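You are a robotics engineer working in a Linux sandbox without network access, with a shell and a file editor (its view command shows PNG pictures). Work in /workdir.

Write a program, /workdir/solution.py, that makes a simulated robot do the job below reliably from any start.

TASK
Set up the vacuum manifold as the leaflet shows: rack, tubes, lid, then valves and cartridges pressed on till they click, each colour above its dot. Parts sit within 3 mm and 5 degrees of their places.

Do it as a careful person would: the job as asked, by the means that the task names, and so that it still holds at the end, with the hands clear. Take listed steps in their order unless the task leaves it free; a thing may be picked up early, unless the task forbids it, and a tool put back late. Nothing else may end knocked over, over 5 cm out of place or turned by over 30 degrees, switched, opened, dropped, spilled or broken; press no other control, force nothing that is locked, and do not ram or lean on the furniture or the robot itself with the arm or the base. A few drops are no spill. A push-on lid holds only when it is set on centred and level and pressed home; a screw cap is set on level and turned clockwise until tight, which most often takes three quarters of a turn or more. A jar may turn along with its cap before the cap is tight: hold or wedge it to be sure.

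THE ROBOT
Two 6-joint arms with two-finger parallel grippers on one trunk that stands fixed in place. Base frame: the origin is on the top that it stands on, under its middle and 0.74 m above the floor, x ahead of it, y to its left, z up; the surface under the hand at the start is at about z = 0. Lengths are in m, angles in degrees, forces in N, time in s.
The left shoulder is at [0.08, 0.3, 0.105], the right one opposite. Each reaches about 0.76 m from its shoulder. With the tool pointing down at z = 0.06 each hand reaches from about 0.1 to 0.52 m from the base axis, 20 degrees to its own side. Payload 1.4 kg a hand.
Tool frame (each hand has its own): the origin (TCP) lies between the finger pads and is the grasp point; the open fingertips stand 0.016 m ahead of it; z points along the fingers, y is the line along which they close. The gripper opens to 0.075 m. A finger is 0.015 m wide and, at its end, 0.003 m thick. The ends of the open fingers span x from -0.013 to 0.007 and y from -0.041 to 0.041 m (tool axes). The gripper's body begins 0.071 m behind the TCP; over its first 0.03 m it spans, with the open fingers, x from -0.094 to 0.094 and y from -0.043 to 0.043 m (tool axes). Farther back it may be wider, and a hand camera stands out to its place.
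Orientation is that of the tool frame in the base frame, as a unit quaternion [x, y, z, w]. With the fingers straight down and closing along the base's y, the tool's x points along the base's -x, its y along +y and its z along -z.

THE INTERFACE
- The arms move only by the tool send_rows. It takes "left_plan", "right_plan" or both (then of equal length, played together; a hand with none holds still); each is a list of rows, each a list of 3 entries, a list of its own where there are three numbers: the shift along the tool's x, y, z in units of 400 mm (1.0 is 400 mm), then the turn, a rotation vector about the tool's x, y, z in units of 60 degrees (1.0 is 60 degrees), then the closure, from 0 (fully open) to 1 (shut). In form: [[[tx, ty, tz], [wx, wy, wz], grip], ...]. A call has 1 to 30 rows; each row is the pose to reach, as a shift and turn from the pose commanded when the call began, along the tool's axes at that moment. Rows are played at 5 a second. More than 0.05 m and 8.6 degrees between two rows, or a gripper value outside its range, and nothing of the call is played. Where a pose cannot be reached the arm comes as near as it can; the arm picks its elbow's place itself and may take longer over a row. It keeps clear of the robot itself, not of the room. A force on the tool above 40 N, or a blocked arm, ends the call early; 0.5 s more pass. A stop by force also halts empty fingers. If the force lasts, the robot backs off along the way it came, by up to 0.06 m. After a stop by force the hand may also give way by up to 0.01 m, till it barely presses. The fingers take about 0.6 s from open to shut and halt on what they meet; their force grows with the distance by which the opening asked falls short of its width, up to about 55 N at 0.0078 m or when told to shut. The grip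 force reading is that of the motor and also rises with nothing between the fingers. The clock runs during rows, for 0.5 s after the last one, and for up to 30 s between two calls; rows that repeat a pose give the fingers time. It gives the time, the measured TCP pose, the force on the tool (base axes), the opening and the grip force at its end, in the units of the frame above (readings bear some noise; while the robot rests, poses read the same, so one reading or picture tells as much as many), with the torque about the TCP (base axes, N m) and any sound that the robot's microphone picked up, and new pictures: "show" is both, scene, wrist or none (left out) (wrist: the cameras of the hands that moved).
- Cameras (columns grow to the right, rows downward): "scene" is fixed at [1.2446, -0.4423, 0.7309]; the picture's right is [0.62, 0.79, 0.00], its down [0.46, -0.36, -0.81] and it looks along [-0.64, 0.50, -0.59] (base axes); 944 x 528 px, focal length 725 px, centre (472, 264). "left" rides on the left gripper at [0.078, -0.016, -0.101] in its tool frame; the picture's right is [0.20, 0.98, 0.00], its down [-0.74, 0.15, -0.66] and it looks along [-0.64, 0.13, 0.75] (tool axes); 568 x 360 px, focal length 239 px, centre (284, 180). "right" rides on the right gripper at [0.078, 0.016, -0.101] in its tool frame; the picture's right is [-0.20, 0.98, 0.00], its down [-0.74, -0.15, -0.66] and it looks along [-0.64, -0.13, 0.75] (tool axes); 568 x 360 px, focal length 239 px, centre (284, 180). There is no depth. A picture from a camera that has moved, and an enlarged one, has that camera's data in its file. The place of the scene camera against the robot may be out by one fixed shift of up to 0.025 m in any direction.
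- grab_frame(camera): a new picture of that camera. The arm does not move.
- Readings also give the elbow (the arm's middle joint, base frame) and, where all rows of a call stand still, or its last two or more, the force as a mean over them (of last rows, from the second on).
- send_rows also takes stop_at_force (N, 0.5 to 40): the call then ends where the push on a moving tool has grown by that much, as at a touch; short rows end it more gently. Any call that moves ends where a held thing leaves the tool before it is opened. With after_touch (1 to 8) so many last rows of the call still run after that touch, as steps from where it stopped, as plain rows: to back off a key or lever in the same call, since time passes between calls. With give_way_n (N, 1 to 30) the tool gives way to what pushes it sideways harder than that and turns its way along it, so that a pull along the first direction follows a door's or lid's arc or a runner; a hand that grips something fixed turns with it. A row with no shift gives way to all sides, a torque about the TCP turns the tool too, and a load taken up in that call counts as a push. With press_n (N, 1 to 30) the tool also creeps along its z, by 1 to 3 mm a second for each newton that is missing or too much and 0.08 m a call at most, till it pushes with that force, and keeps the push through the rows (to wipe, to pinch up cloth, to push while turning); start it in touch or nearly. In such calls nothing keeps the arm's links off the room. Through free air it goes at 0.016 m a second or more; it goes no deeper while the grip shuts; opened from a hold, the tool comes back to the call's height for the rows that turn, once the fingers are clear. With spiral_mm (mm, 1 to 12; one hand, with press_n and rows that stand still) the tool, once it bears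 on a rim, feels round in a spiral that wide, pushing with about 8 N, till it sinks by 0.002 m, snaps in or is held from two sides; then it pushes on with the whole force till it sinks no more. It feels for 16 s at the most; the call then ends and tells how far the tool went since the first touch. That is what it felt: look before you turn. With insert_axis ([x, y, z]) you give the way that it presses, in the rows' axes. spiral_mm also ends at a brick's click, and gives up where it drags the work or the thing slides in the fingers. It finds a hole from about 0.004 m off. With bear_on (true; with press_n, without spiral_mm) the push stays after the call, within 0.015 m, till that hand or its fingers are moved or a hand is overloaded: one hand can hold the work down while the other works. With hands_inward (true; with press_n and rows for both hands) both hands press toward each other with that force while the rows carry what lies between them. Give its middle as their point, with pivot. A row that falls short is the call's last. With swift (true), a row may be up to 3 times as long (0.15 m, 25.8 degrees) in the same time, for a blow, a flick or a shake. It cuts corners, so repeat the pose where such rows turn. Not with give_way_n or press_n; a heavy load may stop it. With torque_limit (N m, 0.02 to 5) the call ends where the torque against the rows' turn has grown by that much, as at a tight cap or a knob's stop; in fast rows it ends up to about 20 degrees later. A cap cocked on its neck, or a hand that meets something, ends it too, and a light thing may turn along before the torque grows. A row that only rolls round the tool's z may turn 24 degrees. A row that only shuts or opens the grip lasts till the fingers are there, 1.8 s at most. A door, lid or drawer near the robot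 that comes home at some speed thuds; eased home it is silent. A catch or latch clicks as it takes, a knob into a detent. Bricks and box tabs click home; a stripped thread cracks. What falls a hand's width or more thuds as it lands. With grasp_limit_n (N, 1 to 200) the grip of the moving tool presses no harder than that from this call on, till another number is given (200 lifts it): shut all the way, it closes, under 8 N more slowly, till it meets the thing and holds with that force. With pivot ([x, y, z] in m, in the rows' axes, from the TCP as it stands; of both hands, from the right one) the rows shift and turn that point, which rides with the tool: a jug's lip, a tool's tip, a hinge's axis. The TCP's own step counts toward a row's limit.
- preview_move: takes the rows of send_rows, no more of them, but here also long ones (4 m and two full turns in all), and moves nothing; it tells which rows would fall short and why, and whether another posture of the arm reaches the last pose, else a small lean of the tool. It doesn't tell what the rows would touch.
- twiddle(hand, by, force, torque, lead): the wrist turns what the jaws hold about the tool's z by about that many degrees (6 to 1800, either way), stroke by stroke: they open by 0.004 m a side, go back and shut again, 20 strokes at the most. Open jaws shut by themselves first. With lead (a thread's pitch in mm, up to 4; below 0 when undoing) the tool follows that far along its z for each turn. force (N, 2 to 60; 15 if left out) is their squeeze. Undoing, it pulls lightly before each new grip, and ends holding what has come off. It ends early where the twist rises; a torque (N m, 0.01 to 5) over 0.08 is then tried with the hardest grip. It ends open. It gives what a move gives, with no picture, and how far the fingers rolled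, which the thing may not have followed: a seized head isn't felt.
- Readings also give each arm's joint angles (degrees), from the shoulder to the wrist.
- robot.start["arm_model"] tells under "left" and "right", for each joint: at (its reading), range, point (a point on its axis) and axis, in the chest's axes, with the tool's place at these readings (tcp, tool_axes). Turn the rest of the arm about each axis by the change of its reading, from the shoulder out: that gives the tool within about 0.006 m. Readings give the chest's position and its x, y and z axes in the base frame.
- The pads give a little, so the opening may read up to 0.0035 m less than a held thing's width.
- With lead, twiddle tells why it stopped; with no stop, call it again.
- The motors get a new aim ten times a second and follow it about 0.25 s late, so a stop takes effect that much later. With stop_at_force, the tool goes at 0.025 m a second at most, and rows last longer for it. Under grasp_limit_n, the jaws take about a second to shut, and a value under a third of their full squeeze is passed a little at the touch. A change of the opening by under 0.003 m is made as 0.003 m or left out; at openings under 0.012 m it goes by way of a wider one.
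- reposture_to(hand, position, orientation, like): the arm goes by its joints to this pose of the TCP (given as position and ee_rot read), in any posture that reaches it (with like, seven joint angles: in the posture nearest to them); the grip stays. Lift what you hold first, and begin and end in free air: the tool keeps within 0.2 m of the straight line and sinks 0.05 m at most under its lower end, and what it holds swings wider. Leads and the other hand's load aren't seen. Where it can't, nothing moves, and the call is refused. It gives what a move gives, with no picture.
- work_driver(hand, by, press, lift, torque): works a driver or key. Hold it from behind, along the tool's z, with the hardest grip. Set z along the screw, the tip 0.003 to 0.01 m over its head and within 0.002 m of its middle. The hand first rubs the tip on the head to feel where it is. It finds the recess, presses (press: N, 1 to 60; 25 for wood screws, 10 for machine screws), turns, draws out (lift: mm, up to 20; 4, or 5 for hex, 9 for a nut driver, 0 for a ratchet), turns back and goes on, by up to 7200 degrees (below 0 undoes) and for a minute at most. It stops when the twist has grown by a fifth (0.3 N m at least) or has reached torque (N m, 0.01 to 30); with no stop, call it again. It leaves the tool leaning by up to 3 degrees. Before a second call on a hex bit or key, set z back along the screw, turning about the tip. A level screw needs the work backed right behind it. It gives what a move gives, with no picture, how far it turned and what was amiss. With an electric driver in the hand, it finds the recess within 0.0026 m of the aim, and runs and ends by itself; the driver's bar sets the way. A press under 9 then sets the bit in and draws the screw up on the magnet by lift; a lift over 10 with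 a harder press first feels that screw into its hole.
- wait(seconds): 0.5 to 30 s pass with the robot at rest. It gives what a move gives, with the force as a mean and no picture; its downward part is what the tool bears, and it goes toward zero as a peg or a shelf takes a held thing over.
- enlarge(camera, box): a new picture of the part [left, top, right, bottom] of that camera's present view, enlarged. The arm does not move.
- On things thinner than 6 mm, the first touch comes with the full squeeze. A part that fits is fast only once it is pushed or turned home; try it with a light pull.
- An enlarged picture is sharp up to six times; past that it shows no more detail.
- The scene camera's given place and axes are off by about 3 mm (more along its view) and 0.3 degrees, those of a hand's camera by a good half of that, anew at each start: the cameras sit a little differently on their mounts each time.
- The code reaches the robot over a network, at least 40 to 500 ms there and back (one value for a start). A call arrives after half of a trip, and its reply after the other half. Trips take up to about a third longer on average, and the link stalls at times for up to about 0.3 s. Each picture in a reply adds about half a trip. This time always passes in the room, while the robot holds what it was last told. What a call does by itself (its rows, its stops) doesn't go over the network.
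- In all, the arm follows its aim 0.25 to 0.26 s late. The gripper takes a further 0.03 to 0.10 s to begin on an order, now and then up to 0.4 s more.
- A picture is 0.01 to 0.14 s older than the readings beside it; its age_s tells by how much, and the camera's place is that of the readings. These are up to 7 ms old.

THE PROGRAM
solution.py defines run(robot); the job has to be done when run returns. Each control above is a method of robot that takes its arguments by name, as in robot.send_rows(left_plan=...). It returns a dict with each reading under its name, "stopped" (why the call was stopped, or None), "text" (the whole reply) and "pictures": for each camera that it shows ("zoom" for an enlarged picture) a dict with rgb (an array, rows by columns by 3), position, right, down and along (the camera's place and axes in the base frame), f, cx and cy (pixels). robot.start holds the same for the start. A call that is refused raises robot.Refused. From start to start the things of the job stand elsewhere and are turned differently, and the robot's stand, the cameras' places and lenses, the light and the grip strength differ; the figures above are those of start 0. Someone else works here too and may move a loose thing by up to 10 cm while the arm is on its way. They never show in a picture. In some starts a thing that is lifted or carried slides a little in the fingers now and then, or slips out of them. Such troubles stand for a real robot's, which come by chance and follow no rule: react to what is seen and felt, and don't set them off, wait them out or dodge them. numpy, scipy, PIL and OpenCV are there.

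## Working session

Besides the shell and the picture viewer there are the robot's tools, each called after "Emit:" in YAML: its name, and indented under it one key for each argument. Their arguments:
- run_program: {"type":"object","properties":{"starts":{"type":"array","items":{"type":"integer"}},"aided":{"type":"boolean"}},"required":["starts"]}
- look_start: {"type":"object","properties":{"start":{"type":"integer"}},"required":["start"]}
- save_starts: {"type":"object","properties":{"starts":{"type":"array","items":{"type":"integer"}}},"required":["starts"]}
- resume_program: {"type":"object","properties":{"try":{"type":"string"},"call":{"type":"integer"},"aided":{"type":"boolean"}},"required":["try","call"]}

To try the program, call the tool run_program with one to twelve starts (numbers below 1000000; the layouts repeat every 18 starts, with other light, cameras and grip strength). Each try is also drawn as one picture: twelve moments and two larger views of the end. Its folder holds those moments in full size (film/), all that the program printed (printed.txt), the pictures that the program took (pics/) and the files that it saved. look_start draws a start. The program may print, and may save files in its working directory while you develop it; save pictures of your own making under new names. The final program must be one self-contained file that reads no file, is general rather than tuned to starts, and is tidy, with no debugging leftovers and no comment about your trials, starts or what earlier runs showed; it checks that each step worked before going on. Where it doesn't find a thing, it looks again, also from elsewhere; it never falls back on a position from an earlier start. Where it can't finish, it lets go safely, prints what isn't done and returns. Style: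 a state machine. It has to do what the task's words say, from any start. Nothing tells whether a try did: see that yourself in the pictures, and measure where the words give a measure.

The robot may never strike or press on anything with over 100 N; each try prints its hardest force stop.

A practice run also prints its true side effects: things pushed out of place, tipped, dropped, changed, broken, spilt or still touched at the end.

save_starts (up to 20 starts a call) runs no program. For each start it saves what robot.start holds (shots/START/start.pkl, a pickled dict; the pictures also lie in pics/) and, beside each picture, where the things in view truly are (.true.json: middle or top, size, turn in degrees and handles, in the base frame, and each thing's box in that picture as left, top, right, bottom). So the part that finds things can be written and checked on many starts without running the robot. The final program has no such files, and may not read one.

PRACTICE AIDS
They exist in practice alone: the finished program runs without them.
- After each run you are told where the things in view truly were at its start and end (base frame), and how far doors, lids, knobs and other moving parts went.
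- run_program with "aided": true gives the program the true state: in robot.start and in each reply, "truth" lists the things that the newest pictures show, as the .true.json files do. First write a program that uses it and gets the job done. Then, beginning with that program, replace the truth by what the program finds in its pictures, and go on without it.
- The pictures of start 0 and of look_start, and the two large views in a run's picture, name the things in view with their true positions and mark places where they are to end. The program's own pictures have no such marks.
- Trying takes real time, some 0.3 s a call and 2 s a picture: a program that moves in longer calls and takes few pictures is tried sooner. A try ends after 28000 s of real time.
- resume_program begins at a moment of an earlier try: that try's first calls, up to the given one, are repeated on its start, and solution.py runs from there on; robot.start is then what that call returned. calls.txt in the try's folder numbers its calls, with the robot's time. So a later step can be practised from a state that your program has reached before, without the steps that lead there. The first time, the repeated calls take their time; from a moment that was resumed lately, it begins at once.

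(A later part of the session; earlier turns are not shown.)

```bash
cd /workdir && cat src/70_arms.py src/75_eyes.py
```

```text
# ---------------------------------------------------------------------------------------------
# Driving the arms
# ---------------------------------------------------------------------------------------------

WIDEST = 75 * MM
MASS = {"rack": 0.12, "lid": 0.18}


class Setback(Exception):
    """A step didn't work out."""


class Stopped(Setback):
    """The robot stopped a move of an arm."""

    def __init__(self, arm, reason):
        super().__init__(f"the {arm.hand} arm {reason}")
        self.arm = arm


def between(first, second, count):
    """Poses that lead evenly from one pose to another."""
    return first @ nudge(np.linspace(0, 1, count + 1)[1:, None] * twist_of(inverse(first) @ second))


class Arm:
    """One arm.  Its joints are soft and they stick, so each is commanded ahead of where it is to be: by
    what friction takes, which is learnt as the arm moves, and by what a load or a wanted push takes."""

    FRICTION = np.array([0.27, 0.45, 0.3, 0.45, 0.5, 0.4]) * DEG
    FRICTION_BY_LOAD = np.array([0.0, 0.083, 0.08, 0.25, 0.25, 0.25]) * DEG
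    SAG = np.array([0.0, 0.2, 0.15, 0.0, 0.0, 0.0]) * DEG
    EASED = 0.6
    CHOICES = np.array(list(itertools.product((False, True), repeat=6)))

    def __init__(self, robot, world, hand, random):
        self.robot, self.world, self.hand, self.random = robot, world, hand, random
        self.linkage, self.frame = world.arms[hand], world.hands[hand]
        self.command, self.command_known, self.closure = self.linkage.read, False, 0.0
        self.leads, self.clicked, self.trail = np.zeros((3, 6)), False, None

    def tool(self):
        return self.frame.pose()

    def opening(self):
        return self.world.openings[self.hand]

    def held(self):
        return self.world.held_by(self.hand)

    def note(self, reply):
        self.world.take_reading(reply)
        sounds = re.findall("snap|click|pop", str(reply.get("heard")))
        self.clicked = sounds[-1] != "pop" if sounds else self.clicked
        if reply["stopped"]:
            self.command, self.command_known = self.linkage.read, False
            raise Stopped(self, reply["stopped"])

    def fix_command(self):
        """Rows count from the commanded pose, which no reading tells; this sets it outright."""
        joints = np.clip(self.linkage.read - self.SAG, JOINT_LOW + DEG, JOINT_HIGH - DEG)
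        pose = tool_pose(self.hand, joints)
        self.note(self.robot.reposture_to(hand=self.hand, position=pose[:3, 3].tolist(),
                                          orientation=Rotation.from_matrix(pose[:3, :3]).as_quat().tolist()))
        self.command, self.command_known = joints, True

    def send(self, commands, **options):
        """Plays commanded postures, a row each, with more rows put in where a step is too long."""
        if not self.command_known:
            self.fix_command()
        steps = [self.command]
        for command in np.clip(commands, JOINT_LOW, JOINT_HIGH):
            step = twist_of(inverse(tool_pose(self.hand, steps[-1])) @ tool_pose(self.hand, command))
            length = max(norm(step[:3]) / 0.046, norm(step[3:]) / (8 * DEG)) / (3 if options.get("swift") else 1)
            steps += list(np.linspace(steps[-1], command, int(length) + 2)[1:])
        for part in np.array_split(steps[1:], (len(steps) + 28) // 30):
            twists = twist_of(inverse(tool_pose(self.hand, self.command)) @ tool_pose(self.hand, part))
            rows = [[(twist[:3] / 0.4).tolist(), (twist[3:] / (60 * DEG)).tolist(), self.closure] for twist in twists]
            reply = self.robot.send_rows(**{self.hand + "_plan": rows}, **options)
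            self.command = part[-1]
            self.note(reply)

    def centred(self, readings, push=np.zeros(3)):
        """The commands that hold readings without any help from friction, and friction's hold either way."""
        held, tools, twists = self.held(), tool_pose(self.hand, readings), joint_twists(self.hand, readings)
        torques = force_torques(twists, tools[..., :3, 3], push)
        if held:
            torques = force_torques(twists, carry(tools @ held.local, held.centre), push + 9.81 * MASS.get(held.kind, 0) * UP)
        friction = self.FRICTION + self.FRICTION_BY_LOAD * np.abs(weight_torques(self.hand, readings) - torques)
        return readings - self.SAG + torques / STIFFNESS, friction

    def follow(self, postures, free_air=True):
        """Moves through true postures, a row each.  In free air the strain is then eased, so that nothing creeps."""
        if (joint_margin(postures) < -2 * DEG).any():
            raise Setback(f"a pose is out of the {self.hand} arm's reach")
        linkage, start, each = self.linkage, self.linkage.read, np.arange(6)
        readings = start + linkage.reading_for(postures) - linkage.reading_for(linkage.joints())
        (commands, frictions), way, turned = self.centred(readings), np.zeros(6, int), start
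        strain = np.clip(self.command - self.centred(start)[0], -self.EASED * frictions[0], self.EASED * frictions[0])
        for k, friction in enumerate(frictions):
            ahead = readings[min(k + 2, len(readings) - 1)] if not k else readings[k]
            way = np.where(np.abs(ahead - turned) > 0.05 * DEG, np.sign(ahead - turned).astype(int), way)
            turned = np.where(way * (readings[k] - turned) > 0, readings[k], turned)
            lead = np.where(way, way * friction + self.leads[way, each], strain)
            commands[k] += lead
        self.trail = np.vstack([linkage.joints(), postures])
        eased = commands[-1] - (1 - self.EASED) * lead * np.abs(way)
        self.send(np.vstack([commands, commands[-1], commands[-1], eased] if free_air else [commands, commands[-1]]))
        if free_air:
            self.leads[way, each] += 0.5 * np.abs(way) * np.clip(readings[-1] - linkage.read, -0.5 * DEG, 0.5 * DEG)
            self.leads = np.clip(self.leads, -1.5 * DEG, 1.5 * DEG)

    def travel_to(self, goal):
        """Goes to a true posture on a free path."""
        if joint_margin(goal) < 0:
            raise Setback(f"a pose is out of the {self.hand} arm's reach")
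        path = find_path(self.world, self.hand, goal, self.random)
        if path is None:
            raise Setback(f"the {self.hand} arm has no free path")
        postures, stride = [], 0.03 if self.held() else 0.04
        for start, end in itertools.pairwise([self.linkage.joints()] + path):
            share = np.linspace(0, 1, int(travel(start, end) / stride) + 4)[1:, None]
            postures += list(start + (end - start) * (share - np.sin(2 * np.pi * share) / 8))
        self.follow(np.array(postures))

    def glide(self, *tools, stride=8 * MM, free_air=True):
        """Moves the tool on straight lines through poses."""
        legs = [between(first, second, int(norm(second[:3, 3] - first[:3, 3]) / stride) + 1)
                for first, second in itertools.pairwise((self.tool(),) + tools)]
        self.follow(self.world.joints_for(self.hand, np.concatenate(legs)), free_air)

    def settle(self, tool, point, tolerance, tries=5):
        """Brings the tool to a pose in free air, with as few joints as will do.  The tolerance is that of
        the place of a point (in the tool's frame) and of the turn.  Gives the miss as a share of it."""
        for left in range(tries, -1, -1):
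            axes, joints = shift(*carry(tool, point)), self.linkage.joints()
            miss = twist_of(inverse(axes) @ tool @ inverse(self.tool()) @ axes) / tolerance
            if norm(miss) < 1 or not left:
                return norm(miss)
            effects = (adjoint(inverse(axes)) @ joint_twists(self.hand, joints) / tolerance[:, None]) * self.CHOICES[:, None]
            moves = np.linalg.pinv(effects) @ miss
            scatter = norm(norm(np.swapaxes(effects, 1, 2)) * (0.05 * DEG + 0.08 * np.abs(moves)))
            costs = np.hypot(norm((effects @ moves[..., None])[..., 0] - miss), scatter)
            self.follow(joints + moves[1 + costs[1:].argmin()] * np.array([[0.6], [1.0]]))

    def press(self, force):
        """Gives a short, firm push straight down, while every joint stays where it is."""
        forces = np.append(np.arange(0, min(force, 20), 4.5), force)
        readings = np.tile(self.linkage.read, (len(forces), 1))
        commands, frictions = self.centred(readings, -forces[:, None] * UP)
        commands += np.clip(commands - commands[0], -frictions, frictions)
        self.send(np.vstack([commands[1], commands[1:], commands[-2::-1]]), swift=True)

    def set_opening(self, opening, **options):
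        self.closure = float(np.clip(1 - opening / WIDEST, 0, 1))
        self.send([self.command] * 2, **options)

    def feel_around(self, tool, axes, radius, twist):
        """Circles outward around a pose, and twists to and fro about the upright through some axes' origin."""
        share, centre = np.linspace(0.2, 1, 16), shift(*axes[:3, 3])
        angle = 5 * np.pi * share
        circle = flat(radius * share * np.cos(angle), radius * share * np.sin(angle), 0.0, twist * share * np.sin(1.4 * angle))
        self.follow(self.world.joints_for(self.hand, centre @ circle @ inverse(centre) @ tool), free_air=False)

    def back_off(self):
        """Goes a little way back along the last move."""
        trail = self.trail[travel(self.trail, self.linkage.joints()).argmin()::-1]
        self.follow(trail[:1 + np.count_nonzero(np.cumsum(travel(trail[:-1], trail[1:])) < 0.08)], free_air=False)

    def let_go(self, opening, way):
        """Takes the strain off the joints, opens the fingers and draws back."""
        self.send([self.centred(self.linkage.read)[0]])
        self.set_opening(opening)
        self.glide(shift(*way) @ self.tool())


# ---------------------------------------------------------------------------------------------
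# Looking
# ---------------------------------------------------------------------------------------------

def skeleton(world, hand, joints):
    """Points along the middle of an arm and its hand."""
    links = link_poses(hand, joints)
    in_tool = np.array([(0, 0, 0), (-0.044, 0, -0.078), (-0.044, 0, -0.166), world.cameras[hand].local[:3, 3]])
    return np.concatenate([carry(links[2], np.linspace(0, LINKS[2], 4)), carry(links[-1], in_tool)], -2)


def arms_apart(world, hand, joints):
    """Whether postures of an arm keep well away from the other arm as it stands."""
    others = skeleton(world, other(hand), world.arms[other(hand)].joints())
    return norm(skeleton(world, hand, joints)[..., None, :] - others).min((-1, -2)) > 0.17


class Eyes:
    """Takes pictures, and finds places to take them from."""

    def __init__(self, robot, world, random):
        self.robot, self.world, self.random = robot, world, random
        self.lenses = {camera: Lens(robot.start["pictures"][camera]) for camera in world.cameras}
        self.bench_colours = {camera: [] for camera in world.cameras}

    def view(self, camera, picture):
        """Each camera's colours are balanced on the bench in its first pictures."""
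        colours, usual = self.bench_colours[camera], PAINT_RGB[PAINT["bench"]]
        if len(colours) < 3 and (colour := bench_colour(picture["rgb"])) is not None:
            colours.append(colour)
        return View(camera, picture, usual / np.median(colours or [usual], 0))

    def whole(self, camera):
        return self.view(camera, self.robot.grab_frame(camera=camera)["pictures"][camera])

    def close_up(self, camera, point, span):
        """A view that is about `span` wide around a point."""
        lens = self.lenses[camera]
        lens.pose = self.world.cameras[camera].pose()
        half = lens.size / 2 * np.clip(span * lens.scale(point) / lens.size[0], 1 / 6, 1)
        if half[0] > 0.4 * lens.size[0]:
            return self.whole(camera)
        middle = np.clip(lens.project(point), half, lens.size - half)
        box = [int(edge) for edge in (*(middle - half), *(middle + half))]
        return self.view(camera, self.robot.enlarge(camera=camera, box=box)["pictures"]["zoom"])

    def share_seen(self, camera, points, pose=None):
        """The share of some points that a camera sees, where it is or from a pose."""
        world, lens = self.world, self.lenses[camera]
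        shapes = world.shapes(camera) if pose is None else world.still_shapes() + world.arm_shapes(other(camera))
        lens.pose = world.cameras[camera].pose() if pose is None else pose
        eye = lens.pose[:3, 3]
        hits = Hits(shapes, eye, unit(points - eye))
        clear = (hits.depth > norm(points - eye) - 12 * MM) * np.where(hits.veils[PAINT["glass"]] < norm(points - eye), 0.7, 1)
        return (clear * lens.inside(lens.project(points), 10)).mean()

    def lookout(self, hand, points):
        """A posture from which a hand's camera shows some points, from a side that the other cameras lack."""
        world, middle, now = self.world, points.mean(0), self.world.arms[hand].joints()

        def across(pose):
            line = unit(middle - pose[..., :3, 3])
            return np.eye(3) - line[..., None] * line[..., None, :]

        known = 0.1 * np.eye(3) + sum(self.share_seen(camera, points) ** 2 * across(world.cameras[camera].pose())
                                      for camera in ("scene", other(hand)))
        drawn = self.random.uniform((-70, -45, 30, -40, -75, -110), (35, 45, 150, 82, 75, 110), (12000, 6))
        joints = np.vstack([now, mirrored(hand, drawn)])
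        cameras = world.tool_at(hand, joints) @ world.cameras[hand].local
        seen, bones = carry(inverse(cameras), middle), skeleton(world, hand, joints)
        good = (np.abs(seen[:, 0]) < 0.7 * seen[:, 2]) & (seen[:, 1] > -0.5 * seen[:, 2]) & (seen[:, 1] < -0.3 * seen[:, 2])
        good &= (norm(seen) < 0.5) & (norm(seen) > 0.22) & arms_apart(world, hand, joints)
        good &= (bones[..., 2].min(1) > 0.14) & (bones[..., 1].max(1) < 0.45) & (bones[..., 0].max(1) < 0.7)
        good &= (norm(bones - middle).min(1) > 0.18) & (cameras[:, 2, 3] - middle[2] > 0.3 * norm(seen))
        costs = 0.8 * travel(now, joints) + 3 * norm(seen) + 0.5 * (np.arange(len(joints)) > 0)
        best = min(np.flatnonzero(good)[:60], default=0, key=lambda k: costs[k] + np.trace(
            np.linalg.inv(known + self.share_seen(hand, points, cameras[k]) ** 2 * across(cameras[k]))))
        return joints[best]
```

```bash
cd /workdir && cat src/80_task.py
```

```text
# ---------------------------------------------------------------------------------------------
# The job, as a state machine: each state does one step, checks it, and names the next state
# ---------------------------------------------------------------------------------------------

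PARKED = (15, -35, 105, 70, 0, 0)
OVERVIEWS = ((0, -20, 115, 68, 43, -98), (17, -2, 89, 69, 51, -73), (-6, -11, 47, 71, 11, 105),
             (-1, 31, 50, 55, 43, 109), (-55, -25, 124, 41, -37, 70))
MOUTHS = {"rack": (112 * MM,), "tube": (56 * MM, 16 * MM), "lid": (LID_SEAT,), "valve": (TIP,), "cartridge": (TIP,)}
TOLERANCES = {"rack": spread((1, 1, 3), (1.2, 1.2, 0.5)), "tube": spread((1.3, 1.3, 3), (2, 2, 8)),
              "lid": spread((1, 1, 3), (1.2, 1.2, 0.5)), "valve": spread((0.6, 0.6, 2.5), (1.5, 1.5, 8)),
              "cartridge": spread((0.6, 0.6, 2.5), (1.5, 1.5, 8))}
SQUEEZE = {"tube": 30}
PUSHES = (FULL_PUSH - 1, FULL_PUSH + 2)


class Job:
    MOST_PICKS, MOST_SEARCHES, MOST_SETBACKS = 16, 9, 40

    def __init__(self, robot):
        self.robot, self.world, self.random = robot, World(robot.start), np.random.default_rng(0)
        self.eyes = Eyes(robot, self.world, self.random)
        self.arms = {hand: Arm(robot, self.world, hand, self.random) for hand in SIDES}
        self.thing, self.arm = self.world.rack, self.arms["left"]
        self.errand = self.stance = self.stopped = None
        self.tries = collections.Counter()

    def run(self, state):
        while state:
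            try:
                state = state()
            except (Setback, self.robot.Refused) as setback:
                print(f"Setback: {setback}")
                self.stopped = setback.arm if isinstance(setback, Stopped) else None
                state = self.recover if self.count("setbacks") < self.MOST_SETBACKS + 8 else None
        undone = [thing.name for thing in self.order() if not thing.fitted]
        print("Not in place: " + ", ".join(undone) if undone else "The manifold is set up.")

    # Helpers

    def count(self, *key):
        self.tries[key] += 1
        return self.tries[key]

    def giving_up(self):
        return self.tries["setbacks", ] >= self.MOST_SETBACKS

    def order(self):
        """The things in the leaflet's order; of a kind the farthest comes first, so that none is in the way."""
        world = self.world
        colours = sorted(COLOURS, key=lambda colour: -norm(carry(world.tank.pose(), (PORT_X[colour], 0, 0))))
        tubes, valves, cartridges = ([world.parts[kind, colour] for colour in colours] for kind in ("tube",) + PUSH_FITS)
        return [world.rack] + tubes + [world.lid] + valves + cartridges

    def missing(self):
        """What has to be looked for: things that aren't known, and the tank while it may be the other way round."""
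        world = self.world
        return [thing for thing in [world.tank] + self.order() + [world.stand, world.leaflet]
                if not thing.known or thing is world.tank and thing.sureness < SURE / 3]

    def park(self, hand):
        if travel(self.world.arms[hand].joints(), mirrored(hand, PARKED)) > 0.05:
            self.arms[hand].travel_to(mirrored(hand, PARKED))

    def go(self, hand, goal):
        """Takes an arm to a posture; the other arm makes way if it has to."""
        if not arms_apart(self.world, hand, np.linspace(self.world.arms[hand].joints(), goal, 20)).all():
            self.park(other(hand))
        self.arms[hand].travel_to(goal)

    def watch(self, hand, points):
        """Takes an idle arm to where its camera shows some points."""
        goal = self.eyes.lookout(hand, points)
        if travel(self.world.arms[hand].joints(), goal) > 0.01:
            self.arms[hand].travel_to(goal)

    def seat_pose(self):
        """Where the present thing has to get, turned about its axis as it is now if that is free."""
        holder, seat = seat_on(self.world, self.thing)
        spin = yaw_of(inverse(holder.pose()) @ self.thing.pose())
        return holder.pose() @ seat @ turn(2, {"lid": 0, "rack": np.pi * np.round(spin / np.pi)}.get(self.thing.kind, spin))

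    def tool_over_seat(self, height):
        return self.seat_pose() @ shift(z=height) @ inverse(self.thing.local)

    def height_over_seat(self):
        return (inverse(self.seat_pose()) @ self.thing.pose())[2, 3]

    def holding(self):
        return self.arm.held() and self.arm.opening() > max(self.stance.width - 6 * MM, 1.2 * MM)

    def check_grip(self):
        if not self.holding():
            raise Setback(f"the {self.thing.name} isn't in the fingers")

    def expect_jostling(self):
        """What the present thing touches on its way in may shift a little."""
        for holder in seat_on(self.world, self.thing)[0].lineage():
            holder.loosen(SEATED.get(holder.kind, 6 * RESTING))

    def look_at_work(self, sought=()):
        """Looks at the present thing with all three cameras."""
        thing, hand = self.thing, self.arm.hand
        focus = thing.middle() - (0.02 if thing.kind in PUSH_FITS else 0.05) * UP
        span = 0.26 if thing.kind in PUSH_FITS else 0.42
        views = [self.eyes.whole(hand)] + [self.eyes.close_up(camera, focus, span) for camera in ("scene", other(hand))]
        return observe(self.world, views, sought)

    def look_around(self, sought):
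        """Looks at the whole bench, with each hand's camera from where it is."""
        half = (0.22, 0.58)[self.count("looks around") % 2]
        views = [self.eyes.whole(camera) for camera in self.world.cameras] + [self.eyes.close_up("scene", (half, 0.07, 0.03), 0.7)]
        observe(self.world, views, sought, ANYWHERE)

    # States

    def survey(self):
        """Looks over the bench from several sides, which also shows how the arms and cameras are off."""
        world, overview = self.world, self.tries["overviews", ]
        if overview == len(OVERVIEWS):
            return self.choose
        for hand, arm in self.arms.items():
            arm.travel_to(mirrored(hand, OVERVIEWS[overview]))
        if not world.things():
            observe(world, [self.eyes.whole("scene")], [world.stand], ANYWHERE)
        self.look_around([thing for thing in world.everything if not thing.known])
        self.count("overviews")
        return self.survey

    def choose(self):
        """Takes the next thing in order."""
        world = self.world
        pending = [thing for thing in self.order() if not thing.fitted]
        if self.giving_up():
            return self.leave
        if not pending:
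            return self.review
        self.thing = pending[0]
        if any(thing in (self.thing, world.tank) or self.tries["searches", thing] < 2 for thing in self.missing()):
            return self.search
        self.errand = Errand(world, self.thing, self.random)
        return self.reach

    def search(self):
        """Looks for what is missing, each time from other places."""
        missing = self.missing()
        attempt = [self.count("searches", thing) for thing in missing][0]
        if attempt > self.MOST_SEARCHES and missing[0] in (self.thing, self.world.tank):
            print(f"The {missing[0].name} can't be found.")
            return self.leave
        for hand in self.arm.hand, other(self.arm.hand):
            if attempt % 3:
                self.go(hand, mirrored(hand, OVERVIEWS[(attempt - 1) % len(OVERVIEWS)]))
            else:
                self.watch(hand, missing[0].middle() + 0.04 * ring(UP, 6))
        self.look_around([thing for thing in missing if not thing.known])
        for thing in set(missing) - set(self.missing()):
            self.tries["searches", thing] = 0
        return self.choose

    def reach(self):
        """Brings an open hand close to the thing, and sees whether it still is where it was."""
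        thing, world = self.thing, self.world
        if self.count("picks", thing) > self.MOST_PICKS:
            print(f"The {thing.name} can't be put in place.")
            return self.leave
        stance = self.errand.pick_up(min(0.5 * self.tries["failures", thing], 2))
        if not stance:
            return self.inspect
        self.stance, self.arm = stance, self.arms[stance.hand]
        planned = untwisted(thing, thing.pose())
        if abs(self.arm.opening() - stance.opening) > 1.5 * MM:
            self.arm.set_opening(stance.opening)
        self.go(stance.hand, world.joints_for(stance.hand, shift(*stance.way) @ stance.tool))
        observe(world, [self.eyes.whole(stance.hand), self.eyes.close_up("scene", thing.middle(), 0.2 + 2 * thing.reach)], [thing])
        if not thing.known:
            return self.choose
        moved = untwisted(thing, thing.pose()) @ inverse(planned)
        if thing.kind == "rack" and moved[0, 0] < 0:
            moved = thing.pose() @ turn(2, np.pi) @ inverse(planned)
        self.stance = stance._replace(pose=moved @ stance.pose, tool=moved @ stance.tool)
        return self.grasp if is_near(stance.tool, self.stance.tool, 6 * MM, 6 * DEG) else self.reach

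    def inspect(self):
        """No grasp is in reach: takes a closer look at how the thing lies."""
        hand = self.random.choice(list(SIDES))
        self.park(other(hand))
        self.watch(hand, carry(self.thing.pose(), self.thing.skin[::10]))
        observe(self.world, [self.eyes.close_up(camera, self.thing.middle(), 0.35) for camera in (hand, "scene")], [self.thing])
        return self.choose

    def grasp(self):
        """Closes the fingers on the thing and lifts it."""
        thing, arm, stance = self.thing, self.arm, self.stance
        arm.settle(shift(*stance.way) @ stance.tool, np.zeros(3), spread(2.5, 3), 2)
        arm.glide(stance.tool)
        if arm.settle(stance.tool, np.zeros(3), spread(1.3, 2.5), 2) > 4:
            raise Setback(f"the fingers don't get around the {thing.name}")
        arm.set_opening(0, grasp_limit_n=SQUEEZE.get(thing.kind, 200))
        if abs(arm.opening() - stance.width + 1 * MM) > 3.2 * MM:
            thing.known = False
            raise Setback(f"the fingers missed the {thing.name}")
        off = twist_of(inverse(arm.tool()) @ stance.tool) * (SLIDING > 0)
        unsure = np.sqrt(np.diag(self.world.doubt(thing, arm.frame, arm.tool()))) * (SLIDING > 0)
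        thing.put(arm.tool() @ nudge(off) @ inverse(stance.tool) @ stance.pose, np.hypot(unsure, SLIDING / 3) + GRIPPED,
                  arm.frame, arm.tool())
        arm.clicked, self.tries["carries", ] = False, 0
        arm.glide(shift(z=stance.lift) @ arm.tool())
        self.check_grip()
        return self.carry

    def carry(self):
        """Takes the thing over its seat, or over a free spot from where it can be taken better."""
        thing, arm = self.thing, self.arm
        seat_open = self.count("carries") <= 5 and self.world.tank.known and not self.giving_up()
        stance, at_seat = self.errand.put_down(arm.hand, seat_open)
        if not stance or self.tries["carries", ] > 8:
            return self.set_down
        self.stance = stance
        self.go(arm.hand, self.world.joints_for(arm.hand, shift(z=stance.lift) @ stance.tool))
        self.check_grip()
        return self.align if at_seat else self.lay_down

    def lay_down(self):
        """Lays the thing on the free spot."""
        thing, arm, stance = self.thing, self.arm, self.stance
        observe(self.world, [self.eyes.whole(arm.hand), self.eyes.close_up("scene", thing.middle(), 0.3 + 2 * thing.reach)])
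        tool = stance.pose @ inverse(thing.local)
        if not is_near(tool, stance.tool, 4 * MM, 6 * DEG):
            return self.carry
        arm.glide(shift(z=-3 * MM) @ tool, stride=5 * MM, free_air=False)
        pose = shift(*(thing.middle() - carry(stance.pose, thing.centre))[:2]) @ stance.pose
        thing.put(shift(z=-carry(pose, thing.skin)[:, 2].min()) @ pose, 2 * freedom(thing, pose))
        arm.let_go(stance.opening, stance.way)
        return self.reach if self.world.tank.known and not self.giving_up() else self.choose

    def set_down(self):
        """No planned spot can be reached: lowers the thing on to what is under it."""
        thing, arm = self.thing, self.arm
        tools = shift(z=-np.arange(0, 0.4, 2 * MM)) @ arm.tool()
        postures = self.world.joints_for(arm.hand, tools)
        postures = postures[:1 + np.cumprod(joint_margin(postures[1:]) > 0).sum()]
        gaps = Room(self.world, self.world.obstacles(thing)).clearance(arm.hand, postures, arm.opening(), 0.0, thing)
        arm.glide(tools[np.cumprod(gaps[1:] > GRAZE).sum()], free_air=False)
        thing.put(thing.pose(), spread(5, 10))
        thing.known = False
        arm.let_go(arm.opening() + 14 * MM, 0.03 * unit(UP - arm.tool()[:3, 2]))
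        return self.choose

    def align(self):
        """Holds the thing just over the mouth of its seat, by sight."""
        thing, arm, mouth = self.thing, self.arm, MOUTHS[self.thing.kind][0]
        self.watch(other(arm.hand), carry(self.seat_pose(), np.vstack([ring(UP, 4) * 6 * MM + z * UP for z in (mouth, mouth + 0.025)])))
        for _ in range(2):
            self.look_at_work()
            if not self.world.tank.known:
                raise Setback("the tank is out of sight")
            if not is_near(self.tool_over_seat(ENTRY[thing.kind] - self.stance.lift), self.stance.tool, 8 * MM, 6 * DEG):
                return self.back_out
            arm.settle(self.tool_over_seat(mouth + 6 * MM), thing.local[:3, 3], TOLERANCES[thing.kind], 4)
            self.check_grip()
        return self.press if thing.kind in PUSH_FITS else self.insert

    def insert(self):
        """Lowers the thing into its seat; where it catches on a rim, it feels around for the way in."""
        thing, arm = self.thing, self.arm
        self.expect_jostling()
        lowest = ENTRY[thing.kind] - self.stance.lift
        heights = [mouth - 14 * MM for mouth in MOUTHS[thing.kind] if mouth - 14 * MM > lowest + 5 * MM] + [lowest - 2 * MM]
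        for height in heights:
            arm.glide(self.tool_over_seat(height), stride=5 * MM, free_air=False)
            for radius in (2.5 * MM, 5 * MM, None):
                if self.height_over_seat() < height + 8.5 * MM:
                    break
                if not radius:
                    return self.back_out
                arm.feel_around(self.tool_over_seat(self.height_over_seat() - 12 * MM), thing.pose(), radius,
                                0 if thing.colour else radius / thing.reach)
                arm.glide(self.tool_over_seat(height), stride=5 * MM, free_air=False)
        self.check_grip()
        return self.release

    def press(self):
        """Sets the tip of a push fit into its socket, and presses till it clicks."""
        arm = self.arm
        self.expect_jostling()
        arm.glide(self.tool_over_seat(-2 * MM), stride=4 * MM, free_air=False)
        for force in PUSHES:
            if not 1 * MM < self.height_over_seat() < TIP + 5 * MM or not self.holding():
                break
            if force != PUSHES[0]:
                arm.feel_around(self.tool_over_seat(-6 * MM), self.thing.pose(), 3 * MM, 0.0)
            arm.press(force)
            if arm.clicked:
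                return self.release
        return self.back_out

    def back_out(self):
        """The thing didn't go in, or has shifted in the fingers: lifts it for another try."""
        self.arm.glide(shift(z=max(ENTRY[self.thing.kind] - self.height_over_seat(), 0)) @ self.arm.tool(), free_air=False)
        self.check_grip()
        return self.carry

    def release(self):
        """Lets go of the seated thing."""
        thing, holder, pose = self.thing, seat_on(self.world, self.thing)[0], self.seat_pose()
        thing.put(pose, SEATED[thing.kind], holder, pose)
        thing.fitted = True
        self.arm.let_go(self.stance.opening, self.stance.way)
        return self.verify

    def verify(self):
        """Looks whether the thing sits where it should; if need be, again from elsewhere."""
        thing = self.thing
        if thing not in self.look_at_work([thing]):
            self.watch(self.arm.hand, carry(self.seat_pose(), thing.skin[::10]))
            self.look_at_work([thing])
        thing.fitted = thing.known and is_near(self.seat_pose(), thing.pose(), 4 * MM, 5 * DEG)
        if not thing.fitted:
            raise Setback(f"the {thing.name} doesn't sit in its place")
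        thing.put(thing.pose(), SEATED[thing.kind] / 2, seat_on(self.world, thing)[0], thing.pose())
        self.world.tank.regroup()
        return self.choose

    def recover(self):
        """Gets the hands out of trouble after a setback."""
        thing, arm = self.thing, self.arm
        self.count("failures", thing)
        if self.holding() and arm.clicked:
            return self.release
        if arm.held() and not self.holding():
            thing.put(shift(z=-carry(thing.pose(), thing.skin)[:, 2].min()) @ thing.pose(), spread(5, 10))
            thing.known, thing.sureness = False, 0.0
            return self.choose
        if not arm.held() and arm.closure == 1:
            arm.let_go(self.stance.opening, self.stance.way)
        elif self.stopped:
            self.stopped.back_off()
        return self.carry if arm.held() else self.survey

    def review(self):
        """Looks the finished work over once more."""
        for hand in self.arm.hand, other(self.arm.hand):
            self.go(hand, mirrored(hand, OVERVIEWS[1]))
        on_top = [thing for thing in self.order() if thing.kind in PUSH_FITS]
        observe(self.world, [self.eyes.close_up(camera, self.world.lid.middle() + 0.04 * UP, 0.4) for camera in self.world.cameras], on_top)
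        for self.thing in on_top:
            self.thing.fitted = self.thing.known and is_near(self.seat_pose(), self.thing.pose(), 6 * MM, 12 * DEG)
        return self.leave if all(thing.fitted for thing in on_top) else self.choose

    def leave(self):
        """Takes the hands clear."""
        for hand in self.arm.hand, other(self.arm.hand):
            self.park(hand)


def run(robot):
    job = Job(robot)
    job.run(job.survey)
```

```bash
cd /workdir && cat dev/wrap.py dev/rec.py dev/exp.py dev/util.py; cat tmp/ob.py; cat solution.py; ls runs tmp
```

```text
import os; os.environ['OPENBLAS_NUM_THREADS']='1'
import pickle,time,traceback,sys
from rec import Rec
import sol
from sol import *
cv2.setNumThreads(1)
np.set_printoptions(precision=1,suppress=True,linewidth=200)
class Pk(pickle.Pickler):
    def persistent_id(s,o): return 'robot' if isinstance(o,Rec) else None
    def reducer_override(s,o):
        if isinstance(o,Aspects): return Aspects,([],o.centre,o.reach)
        return NotImplemented
class Un(pickle.Unpickler):
    robot=None
    def persistent_load(s,k): return s.robot
def dump(o,f):
    with open(f,'wb') as g: Pk(g).dump(o)
def load(f,robot=None,fresh=True):
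    u=Un(open(f,'rb')); u.robot=robot; o=u.load()
    w=o[0].world if isinstance(o[0],Job) else o[0]
    if fresh:
        for t in w.everything:
            t.solids=SHAPES[t.kind](t.colour); t.aspects=Aspects([(t,np.eye(4),t.solids)],t.centre,t.reach); t.__dict__.setdefault('sureness',0.)
        if w.rack.fitted: w.tank.regroup()
    return o
def show(t):
    P=t.pose(); p=t.parent; return '%s@%s %s l%.1f y%.1f'%(t.name,getattr(p,'name','hand' if t.world.in_hand(t) else 'bench'),t.middle()*1000,lean_of(P)/DEG,(np.arctan2(P[1,2],P[0,2]) if t.colour else yaw_of(P))/DEG)
def tw(M): return twist_of(M)/spread(1,1)
class Stop(BaseException): pass
def main(robot,resume=None,stop=None,limit=3600,setbacks=6,setup=None):
    r=Rec(robot); os.makedirs('snap',exist_ok=True); t0=time.time(); n0=0
    sol.print=lambda *a:(r.say('!!',*a),print(*a))
    if resume: job,name=load(f'/workdir/runs/{resume[0]}/snap/s{resume[1]}.pkl',r)
    else: job=Job(r); name='survey'
    if resume and len(resume)>2: name=resume[2]
    if setup: setup(job)
    w=job.world
    ov=Eyes.view
    def view(s,c,p):
        v=ov(s,c,p); v.src=(c,{k:(cv2.imencode('.png',np.asarray(x),[cv2.IMWRITE_PNG_COMPRESSION,1])[1] if k=='rgb' else x) for k,x in p.items()},PAINT_RGB[1]/np.median(s.bench_colours[c] or [PAINT_RGB[1]],0)); return v
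    Eyes.view=view
    ob=sol.observe
    def observe(w,views,sought=(),*a):
        dump((w,[v.src for v in views],list(sought),*a),f'snap/o{r.n}.pkl'); t=time.process_time()
        before={t:(t.known,t.middle(),t.local) for t in w.everything}; hands={h:w.hands[h].pose() for h in SIDES}
        out=ob(w,views,sought,*a); s=''
        for th,(k,m,l) in before.items():
            if k and not th.known: s+=' LOST '+th.name+';'
            elif th.known and w.in_hand(th): s+=' inhand %s;'%tw(th.local@inverse(l))
            elif th.known and (not k or norm(th.middle()-m)>0.003) and r.n>14: s+=' '+show(th)+';'
        h=job.arm.hand if job.arm else 'left'
        r.say('  look %.1fs'%(time.process_time()-t),h,'hand',(w.hands[h].pose()-hands[h])[:3,3]*1000,s); return out
    sol.observe=observe
    os_=Arm.settle
    def settle(s,*a,**k):
        n=r.n; m=os_(s,*a,**k); r.say('  settle %.1f in %d'%(m,r.n-n)); return m
    Arm.settle=settle
    op=Arm.press
    def press(s,F,*a):
        op(s,F,*a); r.say('  press',F,'height %.1f'%(job.height_over_seat()*1000))
    Arm.press=press
    def wrapstate(nm,f):
        def g(self):
            if not os.path.exists(f'snap/s{r.n}.pkl'): dump((job,nm),f'snap/s{r.n}.pkl')
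            th=job.thing; s=''
            if th and nm in('insert','press','release','back_out'): s='off %s'%tw(inverse(job.seat_pose())@th.pose())
            if th and nm=='grasp':
                G=inverse(job.stance.pose)@job.stance.tool; s='%s %s slant %.0f at %s open %.0f cost %.1f q %s'%(show(th),job.arm.hand,np.arctan2(-G[2,0],-G[2,2])/DEG,G[:3,3]*1000,job.stance.opening*1000,job.stance.cost,(w.joints_for(job.arm.hand,job.stance.tool)/DEG).round())
            if nm=='carry': s='w %.1f'%(job.arm.opening()*1000)
            r.say(nm.upper(),th.name if th and nm=='reach' else '',s,'(real %.0f cpu %.0f)'%(time.time()-t0,time.process_time()) if nm=='choose' else '')
            if (stop and stop(job,nm)) or time.time()-t0>limit or (nm=='recover' and job.count('dev',t0)>setbacks) or os.path.exists('/workdir/STOP'): raise Stop()
            return f(self)
        return g
    names=list(vars(Job)); 
    for nm in names[names.index('survey'):names.index('leave')+1]: setattr(Job,nm,wrapstate(nm,getattr(Job,nm)))
    try: job.run(getattr(job,name))
    except Stop: r.say('stopped by dev')
    except Exception: r.say(traceback.format_exc()); print('CRASH')
    r.say('END',[t.name for t in w.everything if t.fitted],'real %.0f cpu %.0f'%(time.time()-t0,time.process_time()))
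    dump((job,'end'),'snap/end.pkl')
import os; os.environ['OPENBLAS_NUM_THREADS']='1'
import pickle,time
class Rec:
    """robot wrapper that logs the calls"""
    def __init__(s,robot):
        s.r=robot; s.start=robot.start; s.Refused=robot.Refused; s.n=0; s.f=open('log.stream','wb'); s.txt=open('trace.txt','w'); s.t=0; s.rec('start',{},robot.start); s.t0=time.time()
    def say(s,*a): print('[%d %.0fs]'%(s.n,s.t),*a,file=s.txt,flush=True)
    def rec(s,name,kw,r):
        d={k:v for k,v in r.items() if k!='pictures'}
        d['pictures']={c:{k:v for k,v in p.items() if k!='rgb'} for c,p in r.get('pictures',{}).items()}
        if 'left_position' in r: s.last=r; s.t=r['time_s']
        pickle.dump(dict(n=s.n,name=name,kw=kw,r=d,t=time.time()),s.f); s.f.flush()
    def __getattr__(s,name):
        if name.startswith('__'): raise AttributeError(name)
        def call(**kw):
            s.n+=1
            try: r=getattr(s.r,name)(**kw)
            except s.Refused as e: s.say('REFUSED',name,e); raise
            s.rec(name,kw,r)
            extra=[l for l in r['text'].split('\n') if l and not l.startswith(('time_s','left_','right_','chest','left joints','right joints','truth','stops so far','stopped in'))]
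            if (extra and name not in('enlarge','grab_frame')) or r.get('stopped'): s.say(name,'TEXT',extra,r.get('stopped'))
            return r
        return call
from wrap import *
def begin(robot,run,n):
    r=Rec(robot); job,_=load(f'/workdir/runs/{run}/snap/s{n}.pkl',r); return r,job
def truth(r,*names,h='right'):
    T={t['name']:t for t in r.last.get('truth',[])}; s=''
    for k in names:
        for n,t in T.items():
            if all(x in n for x in k.split()) and 'board' not in n: s+=' %s %s y%.0f t%s'%(k,np.rint(np.array(t['centre'])*1000).astype(int),t['yaw'],t['tilt'])
    return s+' q %s F %s heard %s'%((read_joints(r.last,h)/DEG).round(1),r.last[h+'_wrist_force'],r.last.get('heard'))
import os; os.environ['OPENBLAS_NUM_THREADS']='1'
import sys,json,glob,pickle,time; sys.path[:0]=['/workdir/dev','/workdir/tmp']
from sol import *
import sol
from mont import mont
np.set_printoptions(precision=2,suppress=True,linewidth=170)
NAMES={'manifold tank':('tank',(23,0,62)),'collection rack':('rack',(0,0,49)),'manifold lid':('lid',(0,0,26.5)),'lid board':('board',(0,0,4)),'cartridge board':('stand',(0,0,23))}
def tname(t):
    if t['name'] in NAMES: return NAMES[t['name']][0]
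    w=t['name'].split(); return w[0]+' '+w[-1]
def mid(th):
    for k,c in NAMES.values():
        if k==th.kind: return np.array(c)*MM
    return np.array([0,0,LENGTH[th.kind]/2])
def allthings(w): return {f.name:f for f in w.frames if isinstance(f,sol.Thing)}
def loadpic(f):
    p=json.load(open(f[:-4]+'.json')); p['rgb']=cv2.imread(f)[...,::-1].copy(); p['file']=f; return p
def loadrun(run):
    L=pickle.load(open(f'/workdir/runs/{run}/log.pkl','rb'))
    F={c:sorted(glob.glob(f'/workdir/runs/{run}/pics/*_{c}.png'),key=lambda f:int(f.split('/')[-1].split('_')[0])) for c in ('scene','left','right','zoom')}
    for l in L:
        for c in l['r']['pictures']: l['r']['pictures'][c]['file']=F[c].pop(0)
    return L
def draw(o,s=1):
    v=o.view; im=cv2.resize(np.clip(v.rgb,0,255).astype(np.uint8)[...,::-1].copy(),None,fx=s,fy=s,interpolation=cv2.INTER_CUBIC)
    if len(o.local)==0: return im
    P=v.project(o.world)
    for p,n,m in zip(P,o.normal,o.miss):
        a=tuple(np.rint(((p+.5)*s-.5)*16).astype(int))
        if np.isnan(m): cv2.circle(im,a,16,(0,0,255),-1,cv2.LINE_AA,4)
        else:
            cv2.line(im,a,tuple(np.rint(((p+n*m*4+.5)*s-.5)*16).astype(int)),(255,255,0),1,cv2.LINE_AA,4); cv2.circle(im,a,12,(255,0,255),-1,cv2.LINE_AA,4)
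    return im
def withpics(r):
    for p in r['pictures'].values(): p['rgb']=cv2.imread(p['file'])[...,::-1].copy()
    return r
def draw(w,v,s=1,reach_mm=1.5):
    v.pose=w.cameras[v.camera].pose(); o=Outline(v,w.shapes(v.camera),w.things())
    im=cv2.resize(np.clip(v.rgb,0,255).astype(np.uint8)[...,::-1].copy(),None,fx=s,fy=s,interpolation=cv2.INTER_CUBIC)
    if len(o.local)==0: return im
    P=v.project(o.points); miss=o.match(P,np.clip(reach_mm*MM*o.scale,2.5,40))
    for p,n,m in zip(P,o.normal,miss):
        a=tuple(np.rint(((p+.5)*s-.5)*16).astype(int))
        if np.isnan(m): cv2.circle(im,a,14,(0,0,255),-1,cv2.LINE_AA,4)
        else:
            cv2.line(im,a,tuple(np.rint(((p+n*m*4+.5)*s-.5)*16).astype(int)),(255,255,0),1,cv2.LINE_AA,4); cv2.circle(im,a,10,(255,0,255),-1,cv2.LINE_AA,4)
    return im
def truthof(L):
    T={}
    for l in L:
        for t in l['r'].get('truth',[]): T[tname(t)]=t
    return T
def err(th,t):
    P=th.pose(); d=(carry(P,mid(th))-t['centre'])/MM
    if th.colour: a=lean_of(P)/DEG-t['tilt']
    else:
        per={'rack':180,'board':90}.get(th.kind,360); a=(yaw_of(P)/DEG-t['yaw']+per/2)%per-per/2
    return d,a
def put_truth(w,T):
    for th in w.everything:
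        t=T.get(th.name)
        if t and t['tilt']==0:
            P=flat(*t['centre'],t['yaw']*DEG)@shift(*-mid(th)); P[2,3]=round(P[2,3]/0.004)*0.004; th.put(P,spread((.3,.3,.01),(.01,.01,.3)))
    t=T['red tube']; w.stand.put(flat(*t['centre'][:2],0,t['yaw']*DEG)@shift(-.026,-.062),spread((.3,.3,.01),(.01,.01,.3)))
    w.leaflet.put(flat(0.893+round(w.stand.middle()[0]-.29,1),0.16,0,-3*DEG),spread((8,8,.1),(.1,.1,2)))
def stream(run):
    f=open(f'/workdir/runs/{run}/log.stream','rb'); L=[]
    try:
        while True: L.append(pickle.load(f))
    except EOFError: return L
def moves(run):
    cmd={}; last=None
    for l in stream(run):
        r=l['r']
        if 'left_position' not in r: continue
        if l['name']=='reposture_to':
            M=shift(*l['kw']['position']); M[:3,:3]=Rotation.from_quat(l['kw']['orientation']).as_matrix(); cmd[l['kw']['hand']]=M
        for h in SIDES:
            if h+'_plan' in l['kw'] and h in cmd:
                c0=solve_joints(h,cmd[h]); P=[cmd[h]@nudge(np.r_[np.array(x[0])*.4,np.array(x[1])*60*DEG]) for x in l['kw'][h+'_plan']]; cmd[h]=P[-1]
                yield dict(n=l['n'],h=h,c0=c0/DEG,C=solve_joints(h,np.array(P))/DEG,r0=read_joints(last,h)/DEG,r1=read_joints(r,h)/DEG,r=r)
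        last=r
import sys; sys.path.insert(0,'/workdir/dev')
from util import *
import wrap as W
def rundir(run): return sorted(glob.glob(f'/workdir/runs/{run.split("_")[0].zfill(3)}_start{run.split("_")[1]}'))[0]
def get(run,n):
    w,src,sought,*a=W.load(f'{rundir(run)}/snap/o{n}.pkl')
    views=[View(c,dict(p,rgb=cv2.imdecode(p['rgb'],1)),b) for c,p,b in src]
    w.args=a
    return w,views,sought
def model(w,v,width=420):
    k=v.size[0]/width; c,r=np.arange(width)*k,np.arange(int(v.size[1]/k))*k
    h=Hits(w.shapes(v.camera),v.pose[:3,3],v.rays(np.stack(grid(c,r),-1)))
    return np.ascontiguousarray(np.clip(h.colours(),0,255).reshape(len(c),len(r),3).transpose(1,0,2)[...,::-1].astype(np.uint8))
def verbose():
    oc=Finder.candidates
    def cand(self,th,*a):
        c=oc(self,th,*a); print(' cand',th.name,*['%.2f %s %.0f;'%(m,(carry(P,th.centre)*1000).round(),lean_of(P)/DEG) for m,_,P in c[:4]]); return c
    Finder.candidates=cand
if __name__=='__main__':
    ims=[]; flags=[a for a in sys.argv[1:] if a[0]=='-']
    if '-v' in flags: verbose()
    for a in sys.argv[1:]:
        if a[0]=='-': continue
        run,ns=a.split(':')
        for n in ns.split(','):
            w,views,sought=get(run,n); before={t:(t.known,t.middle(),t.local) for t in w.everything}; t0=time.time()
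            if '-p' in flags: w.aim(views)
            else: print('found',[t.name for t in observe(w,views,sought,*w.args)],'sure',{t.name:round(t.sureness) for t in w.everything if t.sureness})
            print(run,n,'%.1fs'%(time.time()-t0),[('LOST '+t.name) if not t.known else W.show(t)+(' %s'%W.tw(t.local@inverse(l)) if w.in_hand(t) else '') for t,(k,m,l) in before.items() if (k or t.known) and (k!=t.known or norm(t.middle()-m)>.003 or w.in_hand(t) or t in sought)])
            if '-q' in flags: continue
            for v in views:
                ims.append(draw(w,v,600/v.size[0]))
                if '-m' in flags: ims.append(model(w,v,600))
    if ims: mont(ims,'/workdir/tmp/m.png',2 if '-m' in flags else 3)
import sys; sys.path.insert(0,'/workdir/dev')
from exp import *
def run(robot):
    r,job=begin(robot,'010_start14',69); a=job.arm
    def press(prof,swift):
        F=-np.array([0]+list(prof)+[0.])[:,None]*UP
        readings=np.tile(a.linkage.read,(len(F),1))
        c,f=a.centred(readings,F); c+=np.clip(c-c[0],-f,f)
        try:
            tws=twist_of(inverse(tool_pose(a.hand,a.command))@tool_pose(a.hand,c[1:]))
            rep=r.send_rows(right_plan=[[(t[:3]/.4).tolist(),(t[3:]/60/DEG).tolist(),a.closure] for t in tws],swift=swift); a.command=c[-1]; a.note(rep)
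        except Setback as e: r.say(e)
        r.say(prof,truth(r,'blue valve','lid','tank'))
        if not a.command_known: a.fix_command()
    for F in (20,21,22,23,24,26,28,30): press((4,9,14,19,19,F,19,14,9,4),True)
    for F in (22,24,26,28,30): press((4,9,14,19,19,F,F,19,14,9,4),True)
    for F in (23,25): press((4,9,14,19,19,F,F,F,19,14,9,4),True)
runs:
002_start0
003_start1
003_start2
004_start1
004_start13
004_start2
004_start3
004_start8
004_start9
005_start0
005_start13
005_start3
005_start9
006_start18
006_start20
006_start22
006_start23
006_start25
006_start26
006_start27
006_start28
006_start29
006_start30
006_start32
006_start35
007_start3
008_start3
009_start10
009_start14
009_start17
010_start14
011_start14
012_start14
013_start14

tmp:
an1.py
an5.py
an5b.py
an6.py
an7.py
an8.py
cal1.py
cal2.py
cal3.py
cal_004_start13.pkl
cal_004_start8.pkl
cal_004_start9.pkl
cam20.pkl
cam20.txt
cam23.pkl
cam23.txt
cam27.pkl
cam27.txt
cam28.pkl
cam28.txt
cls.py
col.npy
col.py
det.py
det1.py
det2.py
det3.py
dims.py
exp004.py
geo.py
geo2.py
grid.py
lay.py
leaf.py
m.png
m1.png
mont.py
ob.py
p1.txt
p2.txt
pi.py
plan.py
reg.py
sheet.py
sheet0.png
sheet1.png
sheet2.png
src_old
st.py
surv.py
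surv2.py
sz.py
tri.py
w18.pkl
w20.pkl
w22.pkl
w23.pkl
w25.pkl
w26.pkl
w27.pkl
w28.pkl
w29.pkl
w30.pkl
w32.pkl
w35.pkl
```

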